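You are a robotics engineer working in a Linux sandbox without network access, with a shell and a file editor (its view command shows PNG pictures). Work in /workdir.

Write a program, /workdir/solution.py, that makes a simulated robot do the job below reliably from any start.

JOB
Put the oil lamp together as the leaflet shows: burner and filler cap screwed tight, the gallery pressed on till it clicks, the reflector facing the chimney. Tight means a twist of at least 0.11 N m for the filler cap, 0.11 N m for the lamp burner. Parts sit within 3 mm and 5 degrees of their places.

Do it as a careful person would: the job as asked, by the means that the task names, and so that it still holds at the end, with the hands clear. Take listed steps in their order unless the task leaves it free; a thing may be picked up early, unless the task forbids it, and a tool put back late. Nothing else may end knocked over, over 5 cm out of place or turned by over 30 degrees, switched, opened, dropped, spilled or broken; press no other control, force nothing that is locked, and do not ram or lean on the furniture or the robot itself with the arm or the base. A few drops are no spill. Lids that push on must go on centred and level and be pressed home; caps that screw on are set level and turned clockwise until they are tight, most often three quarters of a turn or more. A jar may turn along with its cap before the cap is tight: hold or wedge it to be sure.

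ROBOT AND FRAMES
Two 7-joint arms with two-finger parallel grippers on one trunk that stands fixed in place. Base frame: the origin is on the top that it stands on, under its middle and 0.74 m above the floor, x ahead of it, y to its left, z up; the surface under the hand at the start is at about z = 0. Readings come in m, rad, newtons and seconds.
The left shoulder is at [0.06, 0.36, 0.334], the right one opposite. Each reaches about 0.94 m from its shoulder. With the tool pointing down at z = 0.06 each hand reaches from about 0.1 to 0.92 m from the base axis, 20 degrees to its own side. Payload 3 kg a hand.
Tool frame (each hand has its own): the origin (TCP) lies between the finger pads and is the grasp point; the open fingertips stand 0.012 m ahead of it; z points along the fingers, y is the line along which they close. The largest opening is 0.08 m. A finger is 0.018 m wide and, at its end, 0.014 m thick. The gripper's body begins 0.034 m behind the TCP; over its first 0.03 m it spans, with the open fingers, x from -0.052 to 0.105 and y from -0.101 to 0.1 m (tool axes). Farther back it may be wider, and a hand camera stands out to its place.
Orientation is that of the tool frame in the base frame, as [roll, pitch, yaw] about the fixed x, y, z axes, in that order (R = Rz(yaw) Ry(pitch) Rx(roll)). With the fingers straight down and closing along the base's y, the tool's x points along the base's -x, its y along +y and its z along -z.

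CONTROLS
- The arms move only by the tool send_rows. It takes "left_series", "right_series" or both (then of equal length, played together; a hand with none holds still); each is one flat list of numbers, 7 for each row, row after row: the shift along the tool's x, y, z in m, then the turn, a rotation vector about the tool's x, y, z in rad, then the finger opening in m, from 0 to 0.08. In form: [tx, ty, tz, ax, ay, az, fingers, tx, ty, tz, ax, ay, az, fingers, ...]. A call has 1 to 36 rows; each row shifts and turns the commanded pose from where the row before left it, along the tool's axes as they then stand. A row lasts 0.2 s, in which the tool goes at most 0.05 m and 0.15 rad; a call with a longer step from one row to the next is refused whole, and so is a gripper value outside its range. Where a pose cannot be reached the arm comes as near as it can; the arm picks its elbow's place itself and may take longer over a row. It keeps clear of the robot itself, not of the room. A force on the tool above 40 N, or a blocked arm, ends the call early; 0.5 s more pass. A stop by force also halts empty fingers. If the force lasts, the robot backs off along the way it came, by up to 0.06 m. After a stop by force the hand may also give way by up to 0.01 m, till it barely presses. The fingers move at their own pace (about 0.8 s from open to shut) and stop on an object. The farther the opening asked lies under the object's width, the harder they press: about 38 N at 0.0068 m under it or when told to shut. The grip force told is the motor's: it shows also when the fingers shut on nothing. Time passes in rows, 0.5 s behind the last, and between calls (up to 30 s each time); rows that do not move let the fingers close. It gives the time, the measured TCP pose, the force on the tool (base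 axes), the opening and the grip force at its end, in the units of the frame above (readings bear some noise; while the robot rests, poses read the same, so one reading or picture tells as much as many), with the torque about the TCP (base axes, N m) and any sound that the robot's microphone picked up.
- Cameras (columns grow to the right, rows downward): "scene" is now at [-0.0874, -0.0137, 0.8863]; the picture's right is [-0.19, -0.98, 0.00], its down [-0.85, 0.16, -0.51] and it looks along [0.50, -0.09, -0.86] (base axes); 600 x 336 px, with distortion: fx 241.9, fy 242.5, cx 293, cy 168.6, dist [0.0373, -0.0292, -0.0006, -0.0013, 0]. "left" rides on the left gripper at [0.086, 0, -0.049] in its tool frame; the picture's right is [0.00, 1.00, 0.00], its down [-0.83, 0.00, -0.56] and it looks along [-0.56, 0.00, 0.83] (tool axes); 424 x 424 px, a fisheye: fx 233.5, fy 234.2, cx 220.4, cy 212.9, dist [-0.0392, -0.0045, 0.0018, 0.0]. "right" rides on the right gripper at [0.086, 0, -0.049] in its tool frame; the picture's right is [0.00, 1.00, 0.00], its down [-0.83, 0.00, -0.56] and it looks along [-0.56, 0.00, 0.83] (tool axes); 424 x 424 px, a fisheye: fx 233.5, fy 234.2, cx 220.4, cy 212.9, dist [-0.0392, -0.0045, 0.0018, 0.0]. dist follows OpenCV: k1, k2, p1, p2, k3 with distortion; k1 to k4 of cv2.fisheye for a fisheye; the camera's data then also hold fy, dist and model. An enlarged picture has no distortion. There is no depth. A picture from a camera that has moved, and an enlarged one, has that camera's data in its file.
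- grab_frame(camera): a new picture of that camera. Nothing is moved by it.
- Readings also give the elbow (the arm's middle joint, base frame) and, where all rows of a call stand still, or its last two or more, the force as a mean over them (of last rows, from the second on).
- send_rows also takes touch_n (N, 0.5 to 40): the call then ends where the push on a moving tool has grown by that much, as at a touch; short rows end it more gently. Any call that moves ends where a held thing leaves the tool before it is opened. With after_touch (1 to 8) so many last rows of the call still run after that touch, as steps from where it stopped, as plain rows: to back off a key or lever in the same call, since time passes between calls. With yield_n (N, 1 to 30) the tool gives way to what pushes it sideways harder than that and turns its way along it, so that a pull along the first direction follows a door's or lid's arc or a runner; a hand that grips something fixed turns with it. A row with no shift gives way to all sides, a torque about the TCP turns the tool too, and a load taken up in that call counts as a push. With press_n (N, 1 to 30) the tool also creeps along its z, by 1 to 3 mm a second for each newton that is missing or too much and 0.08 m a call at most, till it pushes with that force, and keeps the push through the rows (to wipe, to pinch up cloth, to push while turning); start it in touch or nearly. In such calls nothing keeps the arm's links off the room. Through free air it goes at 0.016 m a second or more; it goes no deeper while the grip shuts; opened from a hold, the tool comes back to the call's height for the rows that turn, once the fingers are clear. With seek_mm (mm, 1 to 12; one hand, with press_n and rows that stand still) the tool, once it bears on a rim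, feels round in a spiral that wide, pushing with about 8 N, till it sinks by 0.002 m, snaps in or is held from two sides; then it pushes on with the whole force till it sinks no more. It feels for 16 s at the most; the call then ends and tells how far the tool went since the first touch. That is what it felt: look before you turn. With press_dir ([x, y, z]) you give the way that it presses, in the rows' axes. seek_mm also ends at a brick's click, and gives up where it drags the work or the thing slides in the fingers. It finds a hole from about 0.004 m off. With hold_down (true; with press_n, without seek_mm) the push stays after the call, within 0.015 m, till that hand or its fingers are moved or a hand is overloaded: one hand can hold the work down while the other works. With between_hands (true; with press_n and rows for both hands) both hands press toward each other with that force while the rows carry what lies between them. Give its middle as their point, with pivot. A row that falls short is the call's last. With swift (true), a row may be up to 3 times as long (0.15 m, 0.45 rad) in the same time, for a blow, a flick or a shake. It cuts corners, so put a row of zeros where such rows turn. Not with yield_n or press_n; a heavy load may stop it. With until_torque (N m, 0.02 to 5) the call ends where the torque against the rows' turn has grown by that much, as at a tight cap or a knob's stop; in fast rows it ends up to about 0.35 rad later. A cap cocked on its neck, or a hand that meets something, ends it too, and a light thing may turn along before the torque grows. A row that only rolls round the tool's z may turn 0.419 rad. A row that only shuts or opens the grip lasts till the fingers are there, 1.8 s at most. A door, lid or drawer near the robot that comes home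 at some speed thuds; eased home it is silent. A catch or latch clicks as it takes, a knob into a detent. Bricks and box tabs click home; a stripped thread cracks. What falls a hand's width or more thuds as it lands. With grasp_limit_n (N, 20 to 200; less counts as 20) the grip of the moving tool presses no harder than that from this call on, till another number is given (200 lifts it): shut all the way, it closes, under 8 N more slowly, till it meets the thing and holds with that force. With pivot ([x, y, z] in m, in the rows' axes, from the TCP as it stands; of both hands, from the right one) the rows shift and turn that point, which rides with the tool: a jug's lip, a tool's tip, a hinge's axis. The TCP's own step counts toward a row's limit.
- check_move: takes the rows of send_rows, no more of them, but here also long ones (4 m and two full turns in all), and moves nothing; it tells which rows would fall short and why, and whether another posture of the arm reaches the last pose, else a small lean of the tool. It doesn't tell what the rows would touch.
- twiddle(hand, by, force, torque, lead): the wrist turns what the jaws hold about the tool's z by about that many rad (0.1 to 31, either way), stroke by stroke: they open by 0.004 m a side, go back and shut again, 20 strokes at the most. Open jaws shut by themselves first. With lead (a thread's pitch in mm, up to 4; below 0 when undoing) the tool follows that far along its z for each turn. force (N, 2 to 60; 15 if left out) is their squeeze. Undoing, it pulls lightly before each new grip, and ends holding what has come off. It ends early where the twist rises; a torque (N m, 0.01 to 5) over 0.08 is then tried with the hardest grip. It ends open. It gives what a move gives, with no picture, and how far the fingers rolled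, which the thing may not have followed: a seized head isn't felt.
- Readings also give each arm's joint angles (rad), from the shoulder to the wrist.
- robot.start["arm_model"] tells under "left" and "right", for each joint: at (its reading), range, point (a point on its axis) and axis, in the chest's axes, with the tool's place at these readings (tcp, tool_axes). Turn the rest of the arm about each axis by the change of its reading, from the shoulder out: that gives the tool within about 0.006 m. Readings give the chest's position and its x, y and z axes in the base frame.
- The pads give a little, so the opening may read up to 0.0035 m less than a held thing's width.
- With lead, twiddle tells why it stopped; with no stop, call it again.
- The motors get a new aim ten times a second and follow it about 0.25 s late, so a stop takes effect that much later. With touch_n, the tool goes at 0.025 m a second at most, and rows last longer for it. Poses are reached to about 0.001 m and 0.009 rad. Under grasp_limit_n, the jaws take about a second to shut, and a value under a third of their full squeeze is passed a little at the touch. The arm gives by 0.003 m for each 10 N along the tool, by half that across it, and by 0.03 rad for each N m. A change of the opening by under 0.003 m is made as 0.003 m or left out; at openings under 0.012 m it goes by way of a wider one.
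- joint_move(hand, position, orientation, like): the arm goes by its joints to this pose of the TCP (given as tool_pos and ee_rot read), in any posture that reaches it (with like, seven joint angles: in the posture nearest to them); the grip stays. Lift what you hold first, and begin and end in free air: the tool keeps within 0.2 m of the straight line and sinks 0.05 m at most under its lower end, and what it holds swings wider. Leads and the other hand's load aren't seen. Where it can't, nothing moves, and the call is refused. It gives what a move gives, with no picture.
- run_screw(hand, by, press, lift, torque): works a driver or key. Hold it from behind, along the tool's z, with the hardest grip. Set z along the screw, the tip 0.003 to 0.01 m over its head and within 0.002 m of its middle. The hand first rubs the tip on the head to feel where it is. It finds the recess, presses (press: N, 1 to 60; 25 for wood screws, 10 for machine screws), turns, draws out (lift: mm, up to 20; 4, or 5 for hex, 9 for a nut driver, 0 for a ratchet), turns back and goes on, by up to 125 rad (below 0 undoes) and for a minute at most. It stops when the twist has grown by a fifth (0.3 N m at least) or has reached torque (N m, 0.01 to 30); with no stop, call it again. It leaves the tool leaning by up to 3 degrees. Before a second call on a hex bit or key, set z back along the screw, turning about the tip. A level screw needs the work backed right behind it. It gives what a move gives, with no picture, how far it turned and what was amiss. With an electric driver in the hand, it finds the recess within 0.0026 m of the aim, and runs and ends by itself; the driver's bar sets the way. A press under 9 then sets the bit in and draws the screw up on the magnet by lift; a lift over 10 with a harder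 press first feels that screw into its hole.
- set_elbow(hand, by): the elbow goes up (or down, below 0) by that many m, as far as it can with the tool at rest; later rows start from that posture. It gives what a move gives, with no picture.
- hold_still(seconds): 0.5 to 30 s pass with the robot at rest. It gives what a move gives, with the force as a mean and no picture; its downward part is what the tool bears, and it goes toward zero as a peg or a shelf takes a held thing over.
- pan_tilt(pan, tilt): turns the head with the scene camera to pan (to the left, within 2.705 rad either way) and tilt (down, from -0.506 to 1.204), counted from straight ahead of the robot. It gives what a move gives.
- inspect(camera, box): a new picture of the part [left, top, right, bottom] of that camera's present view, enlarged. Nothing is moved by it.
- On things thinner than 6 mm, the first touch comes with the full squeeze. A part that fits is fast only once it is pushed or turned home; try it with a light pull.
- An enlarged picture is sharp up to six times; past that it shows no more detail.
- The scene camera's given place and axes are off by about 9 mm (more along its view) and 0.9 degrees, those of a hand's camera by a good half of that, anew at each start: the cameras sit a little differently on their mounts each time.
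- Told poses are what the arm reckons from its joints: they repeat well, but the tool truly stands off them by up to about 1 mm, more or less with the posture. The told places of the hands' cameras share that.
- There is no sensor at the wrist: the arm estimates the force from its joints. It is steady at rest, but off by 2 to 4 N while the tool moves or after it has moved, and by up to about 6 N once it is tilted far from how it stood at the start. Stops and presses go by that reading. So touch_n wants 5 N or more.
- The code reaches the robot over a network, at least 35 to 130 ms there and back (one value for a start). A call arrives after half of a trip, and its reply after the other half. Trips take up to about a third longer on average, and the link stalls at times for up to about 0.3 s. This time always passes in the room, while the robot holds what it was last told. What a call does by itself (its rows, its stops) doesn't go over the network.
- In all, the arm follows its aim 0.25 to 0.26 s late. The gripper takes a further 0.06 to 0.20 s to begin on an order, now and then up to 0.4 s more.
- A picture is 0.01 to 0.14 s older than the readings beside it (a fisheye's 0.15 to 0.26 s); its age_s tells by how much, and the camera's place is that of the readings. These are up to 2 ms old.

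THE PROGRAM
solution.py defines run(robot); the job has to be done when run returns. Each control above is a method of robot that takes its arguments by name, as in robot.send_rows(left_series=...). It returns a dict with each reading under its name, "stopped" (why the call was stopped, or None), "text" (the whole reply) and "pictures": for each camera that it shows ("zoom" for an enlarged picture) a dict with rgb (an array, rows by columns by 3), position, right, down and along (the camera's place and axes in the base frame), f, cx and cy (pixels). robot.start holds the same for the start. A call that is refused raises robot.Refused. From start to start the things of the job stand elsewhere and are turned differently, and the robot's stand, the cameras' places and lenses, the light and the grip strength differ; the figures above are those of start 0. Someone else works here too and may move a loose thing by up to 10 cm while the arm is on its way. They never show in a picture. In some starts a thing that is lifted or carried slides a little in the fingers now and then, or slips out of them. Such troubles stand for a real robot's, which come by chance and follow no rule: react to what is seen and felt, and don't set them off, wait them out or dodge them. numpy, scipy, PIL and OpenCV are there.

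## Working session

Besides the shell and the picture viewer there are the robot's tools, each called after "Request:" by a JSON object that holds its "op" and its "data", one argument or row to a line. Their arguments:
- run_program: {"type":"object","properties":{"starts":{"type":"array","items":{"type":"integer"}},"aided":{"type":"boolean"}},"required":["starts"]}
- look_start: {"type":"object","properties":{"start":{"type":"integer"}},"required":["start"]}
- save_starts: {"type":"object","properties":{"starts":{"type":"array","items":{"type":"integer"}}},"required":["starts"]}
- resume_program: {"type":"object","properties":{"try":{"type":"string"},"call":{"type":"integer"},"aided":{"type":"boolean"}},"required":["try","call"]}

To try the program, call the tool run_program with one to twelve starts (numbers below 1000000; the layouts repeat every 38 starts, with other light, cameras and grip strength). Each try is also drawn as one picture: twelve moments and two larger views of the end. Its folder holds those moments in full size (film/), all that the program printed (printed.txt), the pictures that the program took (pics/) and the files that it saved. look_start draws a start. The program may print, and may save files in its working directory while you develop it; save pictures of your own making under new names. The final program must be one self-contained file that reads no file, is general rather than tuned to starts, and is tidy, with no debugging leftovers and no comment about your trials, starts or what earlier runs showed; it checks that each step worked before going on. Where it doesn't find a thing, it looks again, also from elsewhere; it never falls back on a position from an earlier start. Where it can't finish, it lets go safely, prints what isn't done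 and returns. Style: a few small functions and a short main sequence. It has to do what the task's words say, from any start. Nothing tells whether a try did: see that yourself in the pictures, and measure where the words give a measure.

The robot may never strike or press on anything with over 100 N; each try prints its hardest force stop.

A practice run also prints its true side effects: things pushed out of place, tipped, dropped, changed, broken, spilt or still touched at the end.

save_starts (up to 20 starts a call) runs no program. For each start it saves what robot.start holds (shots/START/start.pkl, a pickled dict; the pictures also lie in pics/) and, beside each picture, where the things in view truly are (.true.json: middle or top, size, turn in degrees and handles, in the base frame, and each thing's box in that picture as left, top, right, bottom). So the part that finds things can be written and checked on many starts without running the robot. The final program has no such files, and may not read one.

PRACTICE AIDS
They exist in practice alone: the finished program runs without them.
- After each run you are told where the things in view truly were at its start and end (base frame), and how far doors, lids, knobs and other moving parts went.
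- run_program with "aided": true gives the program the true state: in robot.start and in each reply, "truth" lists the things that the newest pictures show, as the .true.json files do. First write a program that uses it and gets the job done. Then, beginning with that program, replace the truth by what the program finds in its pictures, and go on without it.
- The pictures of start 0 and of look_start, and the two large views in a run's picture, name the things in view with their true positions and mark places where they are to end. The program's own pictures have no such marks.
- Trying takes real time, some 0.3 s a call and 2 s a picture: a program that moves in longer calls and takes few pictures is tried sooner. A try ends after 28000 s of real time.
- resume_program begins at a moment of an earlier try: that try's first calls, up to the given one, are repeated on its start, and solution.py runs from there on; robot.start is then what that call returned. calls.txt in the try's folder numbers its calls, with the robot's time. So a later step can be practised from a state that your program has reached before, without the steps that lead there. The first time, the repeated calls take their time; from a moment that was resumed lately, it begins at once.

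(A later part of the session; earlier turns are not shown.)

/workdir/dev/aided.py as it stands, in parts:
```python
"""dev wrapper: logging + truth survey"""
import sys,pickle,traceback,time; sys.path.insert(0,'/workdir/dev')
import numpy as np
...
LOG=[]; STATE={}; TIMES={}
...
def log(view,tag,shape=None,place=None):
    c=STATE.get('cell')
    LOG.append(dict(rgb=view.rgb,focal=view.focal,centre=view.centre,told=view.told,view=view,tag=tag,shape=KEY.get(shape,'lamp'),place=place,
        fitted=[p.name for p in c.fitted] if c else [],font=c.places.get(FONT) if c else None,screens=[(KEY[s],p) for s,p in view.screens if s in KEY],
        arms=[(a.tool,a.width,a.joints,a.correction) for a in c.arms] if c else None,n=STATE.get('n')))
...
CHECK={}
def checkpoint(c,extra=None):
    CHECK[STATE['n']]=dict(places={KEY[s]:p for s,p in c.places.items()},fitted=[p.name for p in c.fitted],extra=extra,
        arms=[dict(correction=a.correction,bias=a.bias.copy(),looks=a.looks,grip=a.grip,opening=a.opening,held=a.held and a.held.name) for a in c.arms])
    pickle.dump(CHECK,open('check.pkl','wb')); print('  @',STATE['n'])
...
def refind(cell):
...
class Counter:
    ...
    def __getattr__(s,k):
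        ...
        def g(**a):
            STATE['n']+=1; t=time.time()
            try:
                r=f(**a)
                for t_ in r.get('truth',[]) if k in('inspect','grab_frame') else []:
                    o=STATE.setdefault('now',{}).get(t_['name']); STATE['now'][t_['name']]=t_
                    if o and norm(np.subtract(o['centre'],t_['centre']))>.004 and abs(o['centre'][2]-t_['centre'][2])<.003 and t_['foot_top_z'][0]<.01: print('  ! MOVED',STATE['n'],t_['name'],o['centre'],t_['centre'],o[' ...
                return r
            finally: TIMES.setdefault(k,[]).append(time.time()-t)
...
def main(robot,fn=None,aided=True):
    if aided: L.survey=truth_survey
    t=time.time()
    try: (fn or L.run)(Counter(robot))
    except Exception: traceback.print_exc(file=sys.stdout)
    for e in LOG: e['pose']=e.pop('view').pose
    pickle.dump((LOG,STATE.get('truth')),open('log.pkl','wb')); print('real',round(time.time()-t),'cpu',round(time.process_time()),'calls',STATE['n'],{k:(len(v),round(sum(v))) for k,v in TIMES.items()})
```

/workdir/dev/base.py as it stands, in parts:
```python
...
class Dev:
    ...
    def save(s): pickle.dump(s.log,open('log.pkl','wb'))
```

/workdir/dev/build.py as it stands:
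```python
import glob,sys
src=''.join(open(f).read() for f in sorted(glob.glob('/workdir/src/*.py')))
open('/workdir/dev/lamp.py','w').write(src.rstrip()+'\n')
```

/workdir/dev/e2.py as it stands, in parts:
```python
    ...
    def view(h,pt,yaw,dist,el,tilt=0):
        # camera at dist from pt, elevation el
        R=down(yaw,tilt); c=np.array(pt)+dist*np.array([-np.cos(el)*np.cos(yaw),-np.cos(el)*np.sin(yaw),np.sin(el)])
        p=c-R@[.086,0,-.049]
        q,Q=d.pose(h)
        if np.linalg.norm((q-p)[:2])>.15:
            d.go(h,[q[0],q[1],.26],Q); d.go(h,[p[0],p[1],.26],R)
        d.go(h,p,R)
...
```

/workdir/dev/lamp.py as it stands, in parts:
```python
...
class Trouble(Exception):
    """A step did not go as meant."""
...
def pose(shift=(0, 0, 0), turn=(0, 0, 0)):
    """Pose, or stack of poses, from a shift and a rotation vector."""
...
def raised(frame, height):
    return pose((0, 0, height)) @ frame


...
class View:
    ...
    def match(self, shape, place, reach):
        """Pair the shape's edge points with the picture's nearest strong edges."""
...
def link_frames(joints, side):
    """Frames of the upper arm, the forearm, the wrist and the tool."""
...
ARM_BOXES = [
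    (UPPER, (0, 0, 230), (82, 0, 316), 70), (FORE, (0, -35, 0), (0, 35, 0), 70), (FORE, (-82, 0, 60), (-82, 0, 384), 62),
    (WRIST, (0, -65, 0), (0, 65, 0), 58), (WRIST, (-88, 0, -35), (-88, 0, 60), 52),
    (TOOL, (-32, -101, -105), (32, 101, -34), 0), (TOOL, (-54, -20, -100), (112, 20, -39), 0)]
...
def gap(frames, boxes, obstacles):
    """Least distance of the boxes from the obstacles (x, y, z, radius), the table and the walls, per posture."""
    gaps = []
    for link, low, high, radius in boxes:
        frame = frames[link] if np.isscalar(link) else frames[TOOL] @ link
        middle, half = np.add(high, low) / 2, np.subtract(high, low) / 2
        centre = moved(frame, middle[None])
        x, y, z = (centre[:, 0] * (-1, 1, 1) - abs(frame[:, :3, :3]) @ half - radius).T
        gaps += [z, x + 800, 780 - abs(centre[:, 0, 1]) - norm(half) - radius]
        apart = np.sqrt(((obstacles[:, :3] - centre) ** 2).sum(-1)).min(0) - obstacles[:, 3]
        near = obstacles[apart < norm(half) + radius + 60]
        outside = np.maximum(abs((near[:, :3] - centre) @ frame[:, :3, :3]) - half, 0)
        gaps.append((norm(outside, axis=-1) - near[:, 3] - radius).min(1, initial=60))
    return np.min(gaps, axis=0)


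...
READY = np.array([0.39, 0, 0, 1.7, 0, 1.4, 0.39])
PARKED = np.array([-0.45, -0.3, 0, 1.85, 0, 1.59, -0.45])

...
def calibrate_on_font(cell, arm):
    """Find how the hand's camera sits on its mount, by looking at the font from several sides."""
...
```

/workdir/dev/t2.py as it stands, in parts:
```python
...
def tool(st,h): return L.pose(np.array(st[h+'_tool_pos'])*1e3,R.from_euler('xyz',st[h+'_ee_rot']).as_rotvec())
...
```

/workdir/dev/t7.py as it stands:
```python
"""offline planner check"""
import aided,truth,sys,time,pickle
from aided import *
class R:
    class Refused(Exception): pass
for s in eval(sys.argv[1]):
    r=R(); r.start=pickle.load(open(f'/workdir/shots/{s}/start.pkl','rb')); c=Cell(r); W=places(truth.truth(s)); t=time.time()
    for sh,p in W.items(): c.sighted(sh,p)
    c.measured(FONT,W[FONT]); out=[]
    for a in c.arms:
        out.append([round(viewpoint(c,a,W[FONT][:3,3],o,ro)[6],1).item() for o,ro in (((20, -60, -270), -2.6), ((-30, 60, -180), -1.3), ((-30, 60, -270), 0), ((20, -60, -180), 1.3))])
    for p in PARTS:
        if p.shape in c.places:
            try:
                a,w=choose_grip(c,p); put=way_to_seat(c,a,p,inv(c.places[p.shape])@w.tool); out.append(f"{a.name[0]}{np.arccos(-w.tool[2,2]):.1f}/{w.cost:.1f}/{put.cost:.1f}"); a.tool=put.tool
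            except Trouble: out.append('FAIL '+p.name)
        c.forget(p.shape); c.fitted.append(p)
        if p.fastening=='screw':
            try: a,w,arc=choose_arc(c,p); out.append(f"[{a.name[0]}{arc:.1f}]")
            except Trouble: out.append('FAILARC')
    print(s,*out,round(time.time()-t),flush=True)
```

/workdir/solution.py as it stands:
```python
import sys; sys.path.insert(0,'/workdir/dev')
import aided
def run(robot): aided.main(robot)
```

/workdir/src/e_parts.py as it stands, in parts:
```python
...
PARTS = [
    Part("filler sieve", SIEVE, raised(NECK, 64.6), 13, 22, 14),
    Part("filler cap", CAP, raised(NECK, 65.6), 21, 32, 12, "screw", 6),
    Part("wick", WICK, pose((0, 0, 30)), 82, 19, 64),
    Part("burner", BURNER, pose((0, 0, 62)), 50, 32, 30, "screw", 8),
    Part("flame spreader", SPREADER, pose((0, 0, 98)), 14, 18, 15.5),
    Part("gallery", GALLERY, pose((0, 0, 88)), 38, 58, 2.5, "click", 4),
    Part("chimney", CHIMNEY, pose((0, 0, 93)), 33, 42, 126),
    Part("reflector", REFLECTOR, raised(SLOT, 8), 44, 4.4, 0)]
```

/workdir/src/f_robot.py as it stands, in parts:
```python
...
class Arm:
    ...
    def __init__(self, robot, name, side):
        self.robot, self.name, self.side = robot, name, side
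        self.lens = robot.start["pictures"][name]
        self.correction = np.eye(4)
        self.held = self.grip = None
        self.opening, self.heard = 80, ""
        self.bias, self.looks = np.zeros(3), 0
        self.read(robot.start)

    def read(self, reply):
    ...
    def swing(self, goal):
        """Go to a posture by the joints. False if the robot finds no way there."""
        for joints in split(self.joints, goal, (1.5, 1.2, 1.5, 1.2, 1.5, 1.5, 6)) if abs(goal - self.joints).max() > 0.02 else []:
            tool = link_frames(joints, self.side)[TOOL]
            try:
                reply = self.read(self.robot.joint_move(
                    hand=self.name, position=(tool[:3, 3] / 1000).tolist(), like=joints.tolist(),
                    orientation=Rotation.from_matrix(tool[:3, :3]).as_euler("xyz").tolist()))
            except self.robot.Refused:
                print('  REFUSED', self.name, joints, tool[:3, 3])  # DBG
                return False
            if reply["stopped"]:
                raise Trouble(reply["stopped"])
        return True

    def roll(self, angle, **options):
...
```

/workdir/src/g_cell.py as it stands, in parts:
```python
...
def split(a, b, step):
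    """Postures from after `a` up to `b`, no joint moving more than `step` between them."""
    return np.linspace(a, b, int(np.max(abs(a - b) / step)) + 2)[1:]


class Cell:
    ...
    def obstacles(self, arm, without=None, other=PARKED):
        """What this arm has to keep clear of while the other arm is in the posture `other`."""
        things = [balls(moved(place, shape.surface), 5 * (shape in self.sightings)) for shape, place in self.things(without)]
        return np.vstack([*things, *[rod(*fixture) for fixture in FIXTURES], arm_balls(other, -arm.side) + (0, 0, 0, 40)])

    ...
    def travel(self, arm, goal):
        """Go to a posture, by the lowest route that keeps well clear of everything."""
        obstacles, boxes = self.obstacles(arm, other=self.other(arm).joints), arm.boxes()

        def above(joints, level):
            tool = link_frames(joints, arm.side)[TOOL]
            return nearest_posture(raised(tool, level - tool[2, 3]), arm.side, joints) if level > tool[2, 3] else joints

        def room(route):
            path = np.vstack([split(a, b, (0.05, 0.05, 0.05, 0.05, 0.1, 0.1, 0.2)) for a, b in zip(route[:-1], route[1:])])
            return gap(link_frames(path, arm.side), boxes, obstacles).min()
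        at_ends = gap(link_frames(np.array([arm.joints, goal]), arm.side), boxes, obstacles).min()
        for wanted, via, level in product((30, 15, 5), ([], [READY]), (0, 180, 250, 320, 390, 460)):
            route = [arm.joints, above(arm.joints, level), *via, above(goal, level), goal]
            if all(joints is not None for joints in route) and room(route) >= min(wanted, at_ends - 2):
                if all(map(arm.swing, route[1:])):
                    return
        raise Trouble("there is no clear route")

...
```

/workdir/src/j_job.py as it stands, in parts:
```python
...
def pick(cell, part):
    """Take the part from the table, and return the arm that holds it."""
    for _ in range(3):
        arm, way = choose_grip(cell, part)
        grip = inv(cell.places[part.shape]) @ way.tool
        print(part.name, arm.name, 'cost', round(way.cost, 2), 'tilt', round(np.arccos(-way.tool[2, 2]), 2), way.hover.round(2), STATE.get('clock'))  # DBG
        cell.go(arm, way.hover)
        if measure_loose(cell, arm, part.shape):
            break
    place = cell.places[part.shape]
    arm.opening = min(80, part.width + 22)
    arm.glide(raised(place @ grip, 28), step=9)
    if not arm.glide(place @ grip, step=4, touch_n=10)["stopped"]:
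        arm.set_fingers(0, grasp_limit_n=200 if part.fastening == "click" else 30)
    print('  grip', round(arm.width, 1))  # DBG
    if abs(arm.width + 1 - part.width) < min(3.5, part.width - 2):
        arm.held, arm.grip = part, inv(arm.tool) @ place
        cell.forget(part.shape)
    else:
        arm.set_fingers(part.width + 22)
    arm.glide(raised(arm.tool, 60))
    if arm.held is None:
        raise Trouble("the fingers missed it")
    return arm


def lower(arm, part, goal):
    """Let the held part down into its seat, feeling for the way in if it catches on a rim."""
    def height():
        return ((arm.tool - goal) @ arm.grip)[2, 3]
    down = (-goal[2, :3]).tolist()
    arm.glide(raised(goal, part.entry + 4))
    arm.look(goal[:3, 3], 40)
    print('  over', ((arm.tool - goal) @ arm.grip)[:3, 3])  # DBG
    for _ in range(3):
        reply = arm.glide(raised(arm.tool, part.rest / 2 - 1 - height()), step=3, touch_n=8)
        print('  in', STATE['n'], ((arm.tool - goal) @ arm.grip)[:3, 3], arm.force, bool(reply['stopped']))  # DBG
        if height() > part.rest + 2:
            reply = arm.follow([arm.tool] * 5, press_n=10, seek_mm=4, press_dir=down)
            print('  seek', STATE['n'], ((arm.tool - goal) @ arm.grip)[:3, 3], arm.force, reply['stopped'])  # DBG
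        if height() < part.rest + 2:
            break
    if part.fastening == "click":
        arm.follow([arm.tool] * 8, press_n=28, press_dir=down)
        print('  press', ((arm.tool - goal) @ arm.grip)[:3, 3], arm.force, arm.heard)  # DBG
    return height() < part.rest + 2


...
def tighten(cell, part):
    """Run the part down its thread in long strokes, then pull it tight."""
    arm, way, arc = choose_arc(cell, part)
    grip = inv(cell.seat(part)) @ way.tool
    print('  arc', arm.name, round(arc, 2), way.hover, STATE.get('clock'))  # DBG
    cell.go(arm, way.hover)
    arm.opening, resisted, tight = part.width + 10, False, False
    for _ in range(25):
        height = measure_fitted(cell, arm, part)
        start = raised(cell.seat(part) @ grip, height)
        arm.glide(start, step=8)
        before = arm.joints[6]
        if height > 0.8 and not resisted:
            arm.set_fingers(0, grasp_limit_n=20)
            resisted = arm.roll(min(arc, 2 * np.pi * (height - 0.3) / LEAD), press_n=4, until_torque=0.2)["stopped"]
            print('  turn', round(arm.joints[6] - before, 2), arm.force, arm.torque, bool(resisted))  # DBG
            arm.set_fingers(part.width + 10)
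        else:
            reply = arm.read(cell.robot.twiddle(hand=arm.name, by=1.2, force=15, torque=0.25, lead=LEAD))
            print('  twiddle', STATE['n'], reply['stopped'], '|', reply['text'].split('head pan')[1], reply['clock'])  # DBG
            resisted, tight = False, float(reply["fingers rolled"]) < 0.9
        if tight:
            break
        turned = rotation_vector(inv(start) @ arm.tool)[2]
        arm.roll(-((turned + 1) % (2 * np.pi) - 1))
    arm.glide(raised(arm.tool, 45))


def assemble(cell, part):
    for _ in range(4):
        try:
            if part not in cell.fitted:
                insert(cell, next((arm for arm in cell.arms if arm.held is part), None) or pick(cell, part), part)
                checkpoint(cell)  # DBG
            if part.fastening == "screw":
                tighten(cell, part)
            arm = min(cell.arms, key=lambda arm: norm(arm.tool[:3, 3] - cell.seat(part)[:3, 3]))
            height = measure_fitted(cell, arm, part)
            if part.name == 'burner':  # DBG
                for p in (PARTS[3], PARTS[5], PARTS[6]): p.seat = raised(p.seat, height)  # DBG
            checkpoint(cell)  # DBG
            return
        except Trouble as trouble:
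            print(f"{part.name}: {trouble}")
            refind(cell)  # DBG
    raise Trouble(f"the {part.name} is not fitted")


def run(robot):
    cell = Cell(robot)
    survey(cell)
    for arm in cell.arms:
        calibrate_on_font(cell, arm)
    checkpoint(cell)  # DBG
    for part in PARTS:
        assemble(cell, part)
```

```bash
cd /workdir; python3 - <<'E'
def sub(p,*pairs):
    s=open(p).read()
    for a,b in pairs:
        assert a in s,(p,a); s=s.replace(a,b)
    open(p,'w').write(s)
open('dev/sub.py','w').write('''def sub(p,*pairs):
    p='/workdir/'+p; s=open(p).read()
    for a,b in pairs:
        assert a in s,(p,a); s=s.replace(a,b)
    open(p,'w').write(s)
def between(p,a,b,new):
    p='/workdir/'+p; s=open(p).read(); i=s.index(a); j=s.index(b,i) if b else len(s); open(p,'w').write(s[:i]+new+s[j:])
''')
sub('src/e_parts.py',('pose((0, 0, 62)), 50, 32, 30, "screw", 8)','pose((0, 0, 62.6)), 50, 32, 30, "screw", 6.5)'),('(0, 0, 88))','(0, 0, 88.6))'),('(0, 0, 93))','(0, 0, 93.6))'))
sub('src/f_robot.py',('''        """Go to a posture by the joints. False if the robot finds no way there."""''','''        """Go to a posture by the joints. If the robot finds no way there, later plans keep farther from the other arm."""'''),
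 ('''                return False
''','''                self.margin += 12
                raise Trouble("the robot finds no way there") from None
'''),('''                raise Trouble(reply["stopped"])
        return True
''','''                raise Trouble(reply["stopped"])
'''),('self.opening, self.heard = 80, ""','self.opening, self.margin, self.heard = 80, 20, ""'))
sub('src/g_cell.py',('+ (0, 0, 0, 40)]','+ (0, 0, 0, arm.margin)]'),('''                if all(map(arm.swing, route[1:])):
                    return
''','''                for joints in route[1:]:
                    arm.swing(joints)
                return
'''))
sub('src/j_job.py',('''            if part.name == 'burner':  # DBG
                for p in (PARTS[3], PARTS[5], PARTS[6]): p.seat = raised(p.seat, height)  # DBG
''',''),('float(reply["fingers rolled"]) < 0.9','"twist" in str(reply["stopped"])'),("round(np.arccos(-way.tool[2, 2]), 2)","round(np.arccos(min(1, -way.tool[2, 2])), 2)"),
("reply['stopped'], '|', reply['text'].split('head pan')[1], reply['clock'])","reply['fingers rolled'], reply['clock'])"),("arm.force, reply['stopped'])  # DBG","arm.force, str(reply['stopped'])[30:50])  # DBG"),
('''    for arm in cell.arms:
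        calibrate_on_font(cell, arm)
''','''    for arm in cell.arms:
        for _ in range(3):  # DBG
            try: calibrate_on_font(cell, arm); break  # DBG
            except Trouble as t: print(t); refind(cell)  # DBG
'''))
sub('dev/aided.py',("view=view,tag","view=view if tag=='cal' else None,pose=view.pose,tag"),("for e in LOG: e['pose']=e.pop('view').pose","for e in LOG:\n        v=e.pop('view')\n        if v is not None: e['pose']=v.pose"),
 ("    t=time.time()\n    try: (fn","    t=time.time(); out=sys.stdout; sys.stdout=open('out.txt','w',buffering=1)\n    try: (fn"),
 ("    pickle.dump((LOG,STATE.get('truth')),open('log.pkl','wb')); print(","    pickle.dump((LOG,STATE.get('truth')),open('log.pkl','wb')); sys.stdout=out; print(''.join(l[:110].rstrip()+'\\n' for l in open('out.txt') if re.match(r'  ! (MOVED|LOST)|[\\w .]+: |  REF',l))[-900:],end=''); print("),
 (",{k:(len(v),round(sum(v))) for k,v in TIMES.items()})",")"),("import sys,pickle,","import re,sys,pickle,"),
 ("    CHECK[STATE['n']]=","    for e in LOG:\n        if e['view'] is not None: e['pose']=e['view'].pose; e['view']=None\n    CHECK[STATE['n']]="))
E
python3 dev/build.py; cd dev;  sed -i 's/np.arccos(-w.tool\[2,2\])/np.arccos(min(1,-w.tool[2,2]))/' t7.py; (python3 t7.py "[10,26,5,17,21,11]" > /tmp/a.txt 2>&1 &) ; timeout 560 python3 t7.py "[33,35,13,28,36,0]" > /tmp/b.txt 2>&1; sleep 15; cat /tmp/a.txt /tmp/b.txt
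```

```text
10 [-2.7, -1.4, 0.1, 1.4] [-2.6, -1.2, -0.1, 1.1] r0.6/1.3/1.1 r0.6/0.3/0.7 [l1.6] r0.0/0.0/0.5 r0.0/0.1/0.3 [r4.2] r0.6/1.3/0.6 l0.0/2.1/0.9 l0.0/0.1/0.0 r1.4/0.7/6.8 33
26 [-2.7, -1.4, -1.1, 1.3] [-1.5, -1.4, -1.0, 1.3] r0.8/1.8/2.9 r0.3/0.1/1.2 FAILARC r0.3/0.1/0.5 r0.6/0.6/0.4 [r4.2] r0.0/1.4/0.7 r0.0/1.2/0.9 l0.3/0.2/1.3 l1.1/1.9/0.4 35
5 [-2.6, -1.4, -0.1, 1.1] [-2.4, -1.0, 0.1, 1.2] l0.0/0.1/1.0 r0.0/0.1/0.9 [l4.2] l0.0/0.4/0.4 r0.0/0.5/0.4 [l4.2] r0.3/1.1/0.6 l0.0/2.3/0.9 l0.0/0.2/0.1 r1.1/0.7/0.8 25
17 [-3.0, -1.3, -0.2, 1.4] [-1.5, -1.8, 0.0, 1.3] l0.6/0.7/0.9 r0.0/0.1/1.7 [r4.2] r0.3/0.2/0.5 l0.0/0.3/2.8 [r4.2] l0.0/0.1/3.3 r0.0/2.2/0.9 l0.3/0.2/0.5 r1.1/0.5/0.3 26
21 [-2.6, -0.4, 0.2, -1.4] [-2.4, 0.3, 0.1, -2.1] l0.0/0.2/2.4 l0.0/0.2/2.0 [l1.8] l0.0/2.4/0.4 l0.0/3.4/0.3 [l4.2] l0.0/1.0/0.7 l0.0/0.6/0.9 l0.0/0.0/0.1 l0.9/1.0/0.7 23
11 [-2.6, -0.8, 0.2, -1.1] [-2.6, 0.1, 0.0, -1.8] l0.0/7.0/1.0 r0.6/0.4/1.8 [l4.0] l0.0/3.2/0.4 l0.0/0.1/0.3 [l4.2] l0.0/0.1/0.7 l0.0/0.5/0.9 l0.3/0.7/0.1 r1.1/1.2/0.9 34
33 [-2.5, -1.3, -0.0, 1.2] [-2.6, -0.9, 0.2, 1.5] l0.0/0.3/1.0 l0.0/0.7/0.6 [l1.9] r0.0/0.0/1.8 r0.3/0.2/0.6 [l4.0] l0.0/0.1/0.6 l0.0/1.7/0.9 r0.6/0.4/0.0 r1.2/1.5/3.2 25
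35 [-2.4, -1.2, -0.0, 1.2] [-2.6, -1.2, -0.1, 1.2] r0.0/0.1/1.0 r0.3/0.3/0.3 [r4.2] l0.0/2.3/0.4 r0.0/0.1/0.3 [r4.2] r0.0/0.1/0.6 l0.3/1.9/0.9 l0.0/0.2/0.0 r1.1/0.6/1.1 27
13 [-2.7, -1.1, 0.1, 1.4] [-2.4, -1.4, 0.1, 1.3] r0.0/0.1/1.0 r0.0/0.3/0.6 [r4.0] r0.0/1.1/0.4 l0.6/0.5/0.3 [r4.2] l0.0/0.0/0.7 l0.0/1.3/1.0 l0.6/0.3/0.2 r0.9/1.2/1.5 30
28 [-2.6, -1.4, 0.1, 1.4] [-2.6, -1.2, 0.2, 1.1] l0.6/2.1/1.0 r0.3/0.4/0.4 [l4.2] l0.0/0.5/1.6 r0.6/0.3/0.3 [r4.2] l0.0/0.1/1.9 r0.0/1.0/0.9 l0.0/0.5/0.7 l1.1/0.5/0.9 32
36 [-2.5, -1.4, -0.2, 1.4] [-1.9, -1.4, 0.0, 1.3] r0.3/0.2/1.2 r0.0/0.7/0.6 [r4.2] r0.0/0.0/0.4 l1.0/1.5/0.3 [r4.2] l0.3/1.4/1.5 r0.0/2.5/0.9 l0.6/0.3/0.1 l0.8/0.6/1.5 32
0 [-2.7, -1.1, 0.1, 0.0] [-2.4, -0.3, 0.2, -1.6] r0.0/0.4/3.4 l0.0/0.1/0.6 [l2.1] l0.0/0.0/0.4 l0.0/0.1/0.3 [l3.8] l0.0/0.1/0.7 l0.0/0.5/0.9 l0.3/0.9/0.3 r1.1/1.1/0.4 25
```

```bash
cd /workdir; ls runs/016_start26/film | head -20; python3 - <<'E'
from PIL import Image
import glob
fs=[sorted(glob.glob(f'/workdir/runs/016_start{s}/film/*'))[k] for s,k in ((26,5),(10,4),(33,3),(5,2))]
ims=[Image.open(f).convert('RGB') for f in fs]; print([i.size for i in ims])
w,h=ims[0].size; M=Image.new('RGB',(2*w,2*h))
for i,im in enumerate(ims): M.paste(im,((i%2)*w,(i//2)*h))
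M.thumbnail((1400,1400)); M.save('pics/a.png')
E
```

```text
00_0s.png
01_5s.png
02_14s.png
03_20s.png
04_26s.png
05_33s.png
06_45s.png
07_52s.png
08_58s.png
09_64s.png
10_74s.png
11_77s.png
[(640, 400), (640, 400), (640, 400), (640, 400)]
```

View /workdir/pics/a.png

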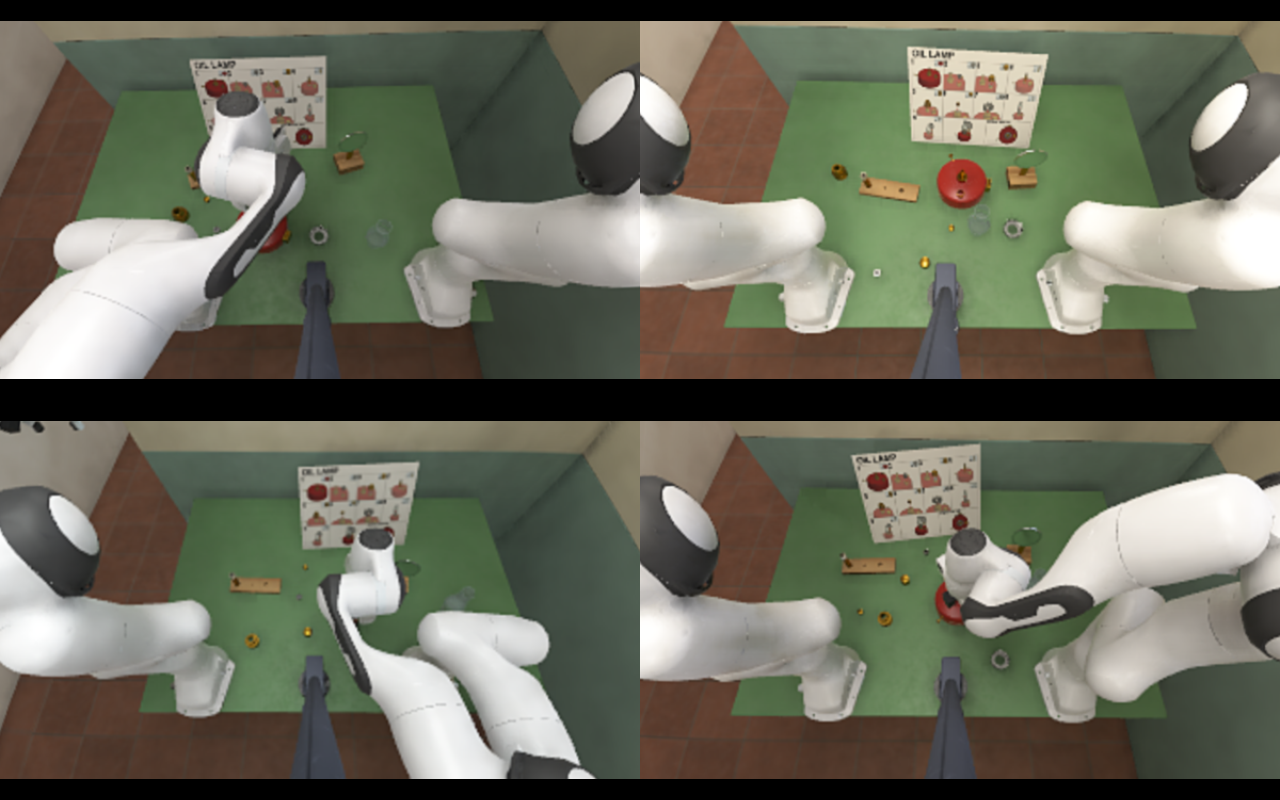

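```bash
cd /workdir/dev; python3 - <<'E'
from sub import *
sub('src/g_cell.py',('PARKED = np.array([-0.45, -0.3, 0, 1.85, 0, 1.59, -0.45])','PARKED = np.array([-1.2, -0.2, 0, 1.15, 0, 2.19, -1.2])'))
sub('src/d_arm.py',('''        x, y, z = (centre[:, 0] * (-1, 1, 1) - abs(frame[:, :3, :3]) @ half - radius).T
        gaps += [z, x + 800, 780 - abs(centre[:, 0, 1]) - norm(half) - radius]
''','''        (x, y, z), (dx, dy, dz) = centre[:, 0].T, (abs(frame[:, :3, :3]) @ half + radius).T
        gaps += [z - dz, 800 - x - dx, 840 - abs(y) - dy]
'''))
E
python3 build.py; python3 - <<'E'
from lamp import *
fr=link_frames(np.array([PARKED]),1); print(fr[:,0,:3,3].round(), gap(fr,ARM_BOXES,np.zeros((1,4))))
E
(python3 t7.py "[10,26,5,17]" > /tmp/a.txt 2>&1 &) ; timeout 560 python3 t7.py "[21,11,28,36]" > /tmp/b.txt 2>&1; sleep 10; cat /tmp/a.txt /tmp/b.txt
```

```text
[[ 60. 360. 334.]
 [ 67. 377. 660.]
 [162. 623. 951.]
 [194. 706. 744.]] [33.48006623]
10 [-2.7, -1.4, 0.1, 1.4] [-2.6, -1.2, -0.1, 1.1] r0.0/0.4/1.2 r0.6/0.3/0.7 [l1.6] r0.0/0.0/0.5 r0.0/0.1/0.3 [r4.2] r0.6/1.3/0.6 l0.0/2.1/0.9 l0.0/0.1/0.0 r1.4/0.7/6.8 26
26 [-2.7, -1.4, -1.1, 1.3] [-1.5, -1.4, -0.7, 1.3] r0.8/1.8/2.9 r0.0/0.2/1.0 [r1.5] r0.3/0.1/0.4 l0.6/0.9/0.6 [r4.2] r0.3/0.5/0.7 r0.0/1.2/0.9 l0.3/0.1/1.3 l1.1/1.9/0.4 32
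5 [-2.6, -1.4, -0.1, 1.1] [-2.4, -1.0, 0.1, 1.2] l0.0/0.1/1.0 r0.0/0.1/0.9 [l4.2] l0.0/0.4/0.4 r0.0/0.8/0.4 [l4.2] r0.3/0.5/0.8 l0.0/2.2/0.9 l0.0/0.3/0.1 r1.1/0.7/0.8 22
17 [-3.0, -1.3, -0.2, 1.4] [-2.8, -1.8, 0.0, 1.3] l0.6/0.7/0.9 r0.0/0.1/1.7 [r4.2] r0.6/0.2/0.5 l0.0/0.3/2.8 [r4.2] l0.0/0.1/3.3 r0.0/2.2/0.9 l0.0/1.0/1.6 r1.1/0.5/0.3 26
21 [-2.6, -0.7, -0.1, 0.8] [-2.4, 0.3, 0.1, -2.1] l0.0/0.2/2.0 l0.0/0.2/1.7 [l4.2] l0.0/2.4/0.4 l0.0/3.4/0.3 [l4.2] l0.0/1.0/0.7 l0.0/0.6/0.9 l0.0/0.0/0.1 l0.9/1.0/0.7 22
11 [-2.6, -1.1, -0.2, 0.8] [-2.6, 0.1, 0.0, -1.8] l0.0/7.0/1.0 r0.6/0.4/1.8 [l4.2] l0.3/0.6/0.4 l0.0/0.1/0.3 [l4.2] l0.0/0.1/0.7 l0.0/0.5/0.9 l0.6/0.2/0.2 r1.1/1.2/0.9 35
28 [-2.6, -1.4, 0.1, 1.4] [-2.6, -1.2, -0.2, 1.1] l0.6/2.1/1.0 r0.0/0.8/0.6 [l4.2] l0.0/0.5/1.6 r0.6/0.4/0.3 [r4.2] l0.0/0.1/1.9 r0.0/1.0/0.9 l0.0/0.1/0.7 l1.1/0.5/0.9 27
36 [-2.5, -1.4, -0.2, 1.4] [-2.8, -1.4, 0.0, 1.3] r0.3/0.2/0.9 r0.3/0.9/0.6 [r4.2] r0.0/0.1/0.4 l1.0/1.5/0.3 [r4.2] l0.3/1.4/1.5 r0.0/2.5/0.9 l0.6/0.6/0.3 l0.8/0.6/1.5 36
```

```bash
cd /workdir/dev; sed -i 's/1.15, 0, 2.19, -1.2\])/1.15, 0, 2.19, -0.2])/' ../src/g_cell.py; python3 build.py; free -m | head -2
```

```text
               total        used        free      shared  buff/cache   available
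Mem:            3984         286        3623          13         295        3697
```

Request:
{"op": "run_program", "data": {
  "starts": [48,64,49,60,74,38,55,62],
  "aided": true
}}

```text
start 48: the program ran to its end; ended at 675 s after 395 calls; force stops 0; side effects: oil reflector is still touched; picture: runs/017_start48/film.png
truly, at the start (base frame, m): oil lamp font middle [0.36, -0.055, 0.056], turned 175.0 degrees; filler sieve middle [0.063, 0.198, 0.011], turned 54.0 degrees; round wick middle [0.347, 0.258, 0.045], turned -99.0 degrees; flame spreader middle [0.2, -0.015, 0.014], turned 173.0 degrees; glass chimney middle [0.204, -0.097, 0.075], turned -89.0 degrees; lamp reflector middle [0.38, -0.249, 0.097], turned -85.0 degrees; filler cap middle [0.094, 0.063, 0.013], turned 120.0 degrees; lamp burner middle [0.396, 0.36, 0.022], turned -158.0 degrees; chimney gallery middle [0.203, -0.208, 0.013], turned 119.0 degrees; lamp leaflet middle [0.618, -0.086, 0.133], turned -93.0 degrees; slotted block middle [0.383, -0.248, 0.018], turned -85.0 degrees; lamp parts rack middle [0.336, 0.189, 0.008], turned -99.0 degrees
truly, at the end (base frame, m): oil lamp font middle [0.36, -0.055, 0.056], turned 175.0 degrees; flame spreader middle [0.35, -0.048, 0.112], turned 70.0 degrees; glass chimney middle [0.35, -0.047, 0.169], turned -80.0 degrees; lamp reflector middle [0.378, -0.249, 0.157], turned -84.0 degrees; filler cap middle [0.293, -0.043, 0.079], turned 11.0 degrees; lamp burner middle [0.35, -0.048, 0.085], turned 160.0 degrees; chimney gallery middle [0.35, -0.048, 0.102], turned -155.0 degrees; slotted block middle [0.382, -0.248, 0.018], turned -84.0 degrees; lamp leaflet middle [0.618, -0.086, 0.133], turned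 -93.0 degrees
filler cap: the fingers missed it
  ! MOVED 81 filler cap [0.094, 0.063, 0.013] [0.141, 0.129, 0.013] 120.0 117.0
filler cap: it is not where it was seen
reflector: there is no clear route
reflector: there is no clear route
reflector: there is no clear route
reflector: there is no clear route
    try: (fn or L.run)(Counter(robot))
lamp.Trouble: the reflector is not fitted
real 2601 cpu 123 calls 395

start 64: the program ran to its end; ended at 110 s after 65 calls; force stops 2, the hardest at 40 N; side effects: oil sieve is still touched; picture: runs/017_start64/film.png
truly, at the start (base frame, m): oil lamp font middle [0.207, 0.157, 0.056], turned 156.0 degrees; filler sieve middle [0.198, 0.316, 0.011], turned 82.0 degrees; round wick middle [0.388, 0.413, 0.045], turned -68.0 degrees; flame spreader middle [0.305, 0.362, 0.014], turned 45.0 degrees; glass chimney middle [0.155, -0.186, 0.075], turned 38.0 degrees; lamp reflector middle [0.442, -0.123, 0.097], turned -73.0 degrees; filler cap middle [0.426, 0.084, 0.013], turned 148.0 degrees; lamp burner middle [0.255, 0.442, 0.022], turned 33.0 degrees; chimney gallery middle [0.175, -0.01, 0.013], turned -105.0 degrees; lamp leaflet middle [0.611, 0.166, 0.133], turned -89.0 degrees; lamp parts rack middle [0.414, 0.348, 0.008], turned -68.0 degrees; slotted block middle [0.445, -0.122, 0.018], turned -73.0 degrees
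truly, at the end (base frame, m): oil lamp font middle [0.207, 0.157, 0.056], turned 156.0 degrees; filler sieve middle [0.198, 0.317, 0.071], turned 82.0 degrees; round wick middle [0.388, 0.413, 0.045], turned -68.0 degrees; flame spreader middle [0.305, 0.362, 0.014], turned 45.0 degrees; glass chimney middle [0.155, -0.186, 0.075], turned 38.0 degrees; lamp reflector middle [0.442, -0.123, 0.097], turned -73.0 degrees; filler cap middle [0.426, 0.084, 0.013], turned 148.0 degrees; lamp burner middle [0.255, 0.442, 0.022], turned 33.0 degrees; chimney gallery middle [0.175, -0.01, 0.013], turned -105.0 degrees; lamp parts rack middle [0.414, 0.348, 0.008], turned -68.0 degrees; lamp leaflet middle [0.611, 0.166, 0.133], turned -89.0 degrees
filler sieve: there is no clear route
filler sieve: there is no clear route
filler sieve: there is no clear route
filler sieve: there is no clear route
    try: (fn or L.run)(Counter(robot))
lamp.Trouble: the filler sieve is not fitted
real 338 cpu 39 calls 65

start 49: the program ran to its end; ended at 141 s after 66 calls; force stops 0; side effects: none; picture: runs/017_start49/film.png
truly, at the start (base frame, m): oil lamp font middle [0.178, -0.105, 0.056], turned -80.0 degrees; filler sieve middle [0.076, 0.22, 0.011], turned 88.0 degrees; round wick middle [0.34, 0.286, 0.045], turned -120.0 degrees; flame spreader middle [0.444, 0.061, 0.014], turned -63.0 degrees; glass chimney middle [0.264, -0.32, 0.075], turned 17.0 degrees; lamp reflector middle [0.473, -0.089, 0.097], turned -88.0 degrees; filler cap middle [0.128, 0.201, 0.013], turned 178.0 degrees; lamp burner middle [0.464, 0.292, 0.022], turned 93.0 degrees; chimney gallery middle [0.348, 0.028, 0.013], turned -114.0 degrees; lamp leaflet middle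 [0.659, 0.178, 0.133], turned -86.0 degrees; slotted block middle [0.476, -0.089, 0.018], turned -88.0 degrees; lamp parts rack middle [0.305, 0.225, 0.008], turned -120.0 degrees
truly, at the end (base frame, m): oil lamp font middle [0.178, -0.105, 0.056], turned -80.0 degrees; filler sieve middle [0.076, 0.22, 0.011], turned 88.0 degrees; round wick middle [0.34, 0.286, 0.045], turned -120.0 degrees; flame spreader middle [0.444, 0.061, 0.014], turned -63.0 degrees; glass chimney middle [0.264, -0.32, 0.075], turned 17.0 degrees; lamp reflector middle [0.473, -0.089, 0.097], turned -88.0 degrees; filler cap middle [0.128, 0.201, 0.013], turned 178.0 degrees; lamp burner middle [0.464, 0.292, 0.022], turned 93.0 degrees; chimney gallery middle [0.348, 0.028, 0.013], turned -114.0 degrees
  REFUSED left [ 0.23 -0.11  0.98  3.01 -2.69 -0.21 -0.58] [ 76. 220.  86.]
filler sieve: the robot finds no way there
  REFUSED left [ 0.23 -0.11  0.98  3.01 -2.69 -0.21 -0.58] [ 76. 220.  86.]
filler sieve: the robot finds no way there
  REFUSED left [ 0.23 -0.11  0.98  3.01 -2.69 -0.21 -0.58] [ 76. 220.  86.]
filler sieve: the robot finds no way there
  REFUSED right [ 1.16  0.48  0.36  2.28  0.04  0.16 -0.64] [ 76.42 219.22  88.12]
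filler sieve: the robot finds no way there
    try: (fn or L.run)(Counter(robot))
lamp.Trouble: the filler sieve is not fitted
real 430 cpu 54 calls 66

start 60: the program ran to its end; ended at 562 s after 335 calls; force stops 0; side effects: oil reflector is still touched; picture: runs/017_start60/film.png
truly, at the start (base frame, m): oil lamp font middle [0.402, -0.033, 0.056], turned 8.0 degrees; filler sieve middle [0.507, 0.096, 0.011], turned -170.0 degrees; round wick middle [0.308, 0.249, 0.045], turned -70.0 degrees; flame spreader middle [0.356, 0.45, 0.014], turned 31.0 degrees; glass chimney middle [0.259, -0.33, 0.075], turned 118.0 degrees; lamp reflector middle [0.377, -0.208, 0.097], turned -112.0 degrees; filler cap middle [0.09, 0.035, 0.013], turned -125.0 degrees; lamp burner middle [0.152, 0.131, 0.022], turned 170.0 degrees; chimney gallery middle [0.132, -0.11, 0.013], turned 44.0 degrees; lamp leaflet middle [0.675, -0.063, 0.133], turned -82.0 degrees; slotted block middle [0.38, -0.209, 0.018], turned -112.0 degrees
truly, at the end (base frame, m): oil lamp font middle [0.402, -0.034, 0.056], turned 8.0 degrees; filler sieve middle [0.469, -0.032, 0.076], turned -142.0 degrees; flame spreader middle [0.412, -0.039, 0.112], turned -68.0 degrees; glass chimney middle [0.412, -0.039, 0.169], turned 97.0 degrees; lamp reflector middle [0.375, -0.208, 0.157], turned -112.0 degrees; filler cap middle [0.47, -0.031, 0.079], turned -145.0 degrees; lamp burner middle [0.412, -0.039, 0.085], turned 68.0 degrees; chimney gallery middle [0.412, -0.039, 0.102], turned -172.0 degrees; slotted block middle [0.376, -0.208, 0.018], turned -112.0 degrees; lamp leaflet middle [0.675, -0.063, 0.133], turned -82.0 degrees
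reflector: there is no clear route
reflector: there is no clear route
reflector: there is no clear route
reflector: there is no clear route
    try: (fn or L.run)(Counter(robot))
lamp.Trouble: the reflector is not fitted
real 2056 cpu 120 calls 335

start 74: the program ran to its end; ended at 576 s after 313 calls; force stops 0; side effects: oil chimney is still touched; picture: runs/017_start74/film.png
truly, at the start (base frame, m): oil lamp font middle [0.196, 0.099, 0.056], turned 106.0 degrees; filler sieve middle [0.503, 0.316, 0.011], turned 53.0 degrees; round wick middle [0.367, 0.294, 0.045], turned -79.0 degrees; flame spreader middle [0.319, -0.144, 0.014], turned -102.0 degrees; glass chimney middle [0.252, -0.366, 0.075], turned -164.0 degrees; lamp reflector middle [0.315, -0.229, 0.097], turned -65.0 degrees; filler cap middle [0.325, 0.382, 0.013], turned 158.0 degrees; lamp burner middle [0.182, 0.352, 0.022], turned 8.0 degrees; chimney gallery middle [0.284, -0.067, 0.013], turned -33.0 degrees; lamp leaflet middle [0.645, -0.072, 0.133], turned -81.0 degrees; lamp parts rack middle [0.38, 0.226, 0.008], turned -79.0 degrees; slotted block middle [0.318, -0.228, 0.018], turned -65.0 degrees
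truly, at the end (base frame, m): oil lamp font middle [0.196, 0.099, 0.056], turned 106.0 degrees; filler sieve middle [0.184, 0.166, 0.076], turned -104.0 degrees; round wick middle [0.199, 0.111, 0.071], turned -59.0 degrees; flame spreader middle [0.2, 0.11, 0.112], turned 92.0 degrees; glass chimney middle [0.252, -0.366, 0.135], turned -164.0 degrees; lamp reflector middle [0.315, -0.229, 0.097], turned -65.0 degrees; filler cap middle [0.183, 0.166, 0.079], turned -134.0 degrees; lamp burner middle [0.2, 0.111, 0.085], turned -44.0 degrees; chimney gallery middle [0.2, 0.111, 0.102], turned 107.0 degrees; slotted block middle [0.318, -0.228, 0.018], turned -65.0 degrees
  REFUSED left [-0.13  0.    0.08  1.76  0.02  1.24 -0.2 ] [651.71 385.44 467.41]
flame spreader: the robot finds no way there
chimney: there is no clear route
chimney: there is no clear route
chimney: there is no clear route
chimney: there is no clear route
    try: (fn or L.run)(Counter(robot))
lamp.Trouble: the chimney is not fitted
real 2120 cpu 103 calls 313

start 38: the program ran to its end; ended at 818 s after 394 calls; force stops 0; side effects: oil reflector is still touched; picture: runs/017_start38/film.png
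truly, at the start (base frame, m): oil lamp font middle [0.204, -0.144, 0.056], turned -4.0 degrees; filler sieve middle [0.33, 0.34, 0.011], turned -90.0 degrees; round wick middle [0.462, 0.148, 0.045], turned -91.0 degrees; flame spreader middle [0.298, 0.013, 0.014], turned -99.0 degrees; glass chimney middle [0.333, -0.447, 0.075], turned 83.0 degrees; lamp reflector middle [0.311, -0.307, 0.097], turned -85.0 degrees; filler cap middle [0.41, -0.093, 0.013], turned -134.0 degrees; lamp burner middle [0.35, 0.045, 0.022], turned -83.0 degrees; chimney gallery middle [0.434, -0.236, 0.013], turned 94.0 degrees; lamp parts rack middle [0.461, 0.078, 0.008], turned -91.0 degrees; lamp leaflet middle [0.673, -0.159, 0.133], turned -92.0 degrees; slotted block middle [0.314, -0.307, 0.018], turned -85.0 degrees
truly, at the end (base frame, m): oil lamp font middle [0.204, -0.143, 0.056], turned -2.0 degrees; filler sieve middle [0.272, -0.153, 0.076], turned -153.0 degrees; round wick middle [0.214, -0.15, 0.071], turned -138.0 degrees; flame spreader middle [0.214, -0.15, 0.112], turned -107.0 degrees; glass chimney middle [0.215, -0.15, 0.169], turned 164.0 degrees; lamp reflector middle [0.218, -0.066, 0.185], turned -3.0 degrees; filler cap middle [0.272, -0.153, 0.079], turned -47.0 degrees; lamp burner middle [0.214, -0.15, 0.085], turned -47.0 degrees; chimney gallery middle [0.214, -0.15, 0.102], turned 88.0 degrees; slotted block middle [0.312, -0.307, 0.018], turned -86.0 degrees; lamp parts rack middle [0.461, 0.078, 0.008], turned -91.0 degrees
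  ! MOVED 56 filler sieve [0.33, 0.34, 0.011] [0.367, 0.389, 0.011] -90.0 -103.0
filler sieve: it is not where it was seen
reflector: it does not go in
reflector: it does not go in
reflector: it does not go in
reflector: it does not go in
    try: (fn or L.run)(Counter(robot))
lamp.Trouble: the reflector is not fitted
real 4517 cpu 84 calls 394

start 55: the program ran to its end; ended at 348 s after 204 calls; force stops 5, the hardest at 40 N; side effects: none; picture: runs/017_start55/film.png
truly, at the start (base frame, m): oil lamp font middle [0.19, 0.099, 0.056], turned -132.0 degrees; filler sieve middle [0.293, 0.489, 0.011], turned -26.0 degrees; round wick middle [0.305, 0.41, 0.045], turned -100.0 degrees; flame spreader middle [0.529, 0.351, 0.014], turned -34.0 degrees; glass chimney middle [0.179, -0.202, 0.075], turned 47.0 degrees; lamp reflector middle [0.362, -0.118, 0.097], turned -107.0 degrees; filler cap middle [0.485, 0.107, 0.013], turned 75.0 degrees; lamp burner middle [0.432, 0.471, 0.022], turned 10.0 degrees; chimney gallery middle [0.367, 0.023, 0.013], turned 85.0 degrees; lamp leaflet middle [0.658, 0.091, 0.133], turned -101.0 degrees; lamp parts rack middle [0.293, 0.341, 0.008], turned -100.0 degrees; slotted block middle [0.365, -0.119, 0.018], turned -107.0 degrees
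truly, at the end (base frame, m): oil lamp font middle [0.19, 0.098, 0.056], turned -132.0 degrees; filler sieve middle [0.139, 0.053, 0.076], turned -117.0 degrees; round wick middle [0.178, 0.095, 0.071], turned -27.0 degrees; flame spreader middle [0.529, 0.351, 0.014], turned -34.0 degrees; glass chimney middle [0.179, -0.202, 0.075], turned 47.0 degrees; lamp reflector middle [0.362, -0.118, 0.097], turned -107.0 degrees; filler cap middle [0.139, 0.052, 0.079], turned -117.0 degrees; lamp burner middle [0.178, 0.095, 0.091], turned 18.0 degrees; chimney gallery middle [0.367, 0.023, 0.013], turned 85.0 degrees
burner: stopped (right hand): the force on the tool passed its limit at 40 N (the readings are from after the
burner: stopped (right hand): the force on the tool passed its limit at 40 N (the readings are from after the
burner: stopped (right hand): the force on the tool passed its limit at 40 N (the readings are from after the
burner: stopped (right hand): the force on the tool passed its limit at 40 N (the readings are from after the
    try: (fn or L.run)(Counter(robot))
lamp.Trouble: the burner is not fitted
real 1161 cpu 53 calls 204

start 62: the program ran to its end; ended at 549 s after 299 calls; force stops 1, the hardest at 40 N; side effects: none; picture: runs/017_start62/film.png
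truly, at the start (base frame, m): oil lamp font middle [0.324, 0.007, 0.056], turned 143.0 degrees; round wick middle [0.355, 0.344, 0.045], turned -106.0 degrees; flame spreader middle [0.439, 0.188, 0.014], turned 130.0 degrees; glass chimney middle [0.288, -0.317, 0.075], turned 76.0 degrees; lamp reflector middle [0.355, -0.185, 0.097], turned -101.0 degrees; filler cap middle [0.065, 0.09, 0.013], turned -169.0 degrees; lamp burner middle [0.214, 0.298, 0.022], turned -8.0 degrees; chimney gallery middle [0.049, -0.151, 0.013], turned -33.0 degrees; lamp leaflet middle [0.604, -0.037, 0.133], turned -98.0 degrees; slotted block middle [0.358, -0.186, 0.018], turned -101.0 degrees
truly, at the end (base frame, m): oil lamp font middle [0.324, 0.006, 0.056], turned 143.0 degrees; round wick middle [0.321, 0.018, 0.071], turned 81.0 degrees; flame spreader middle [0.321, 0.017, 0.112], turned -141.0 degrees; glass chimney middle [0.288, -0.317, 0.075], turned 76.0 degrees; lamp reflector middle [0.355, -0.191, 0.097], turned -101.0 degrees; filler cap middle [0.274, 0.053, 0.079], turned -126.0 degrees; lamp burner middle [0.321, 0.018, 0.085], turned 70.0 degrees; chimney gallery middle [0.052, -0.079, 0.013], turned -33.0 degrees
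filler sieve: it is not where it was seen
burner: it does not go in
gallery: stopped (left hand): the force on the tool passed its limit at 40 N (the readings are from after the
  ! MOVED 286 lamp reflector [0.355, -0.185, 0.097] [0.355, -0.191, 0.097] -101.0 -101.0
gallery: the fingers missed it
  ! MOVED 294 chimney gallery [0.049, -0.151, 0.013] [0.052, -0.079, 0.013] -33.0 -33.0
gallery: it is not where it was seen
gallery: there is no clear route
    try: (fn or L.run)(Counter(robot))
lamp.Trouble: the gallery is not fitted
real 2038 cpu 101 calls 299
```

```bash
cd /workdir; for d in runs/017_*; do echo $d $(stat -c %y $d/solution.py $d/log.pkl 2>/dev/null | cut -c12-19); done
```

```text
runs/017_start38 02:01:18 03:16:36
runs/017_start48 02:01:18 02:44:40
runs/017_start49 02:01:20 02:08:30
runs/017_start55 02:01:54 02:21:15
runs/017_start60 02:01:54 02:36:11
runs/017_start62 02:01:52 02:35:51
runs/017_start64 02:01:21 02:07:00
runs/017_start74 02:01:54 02:37:15
```

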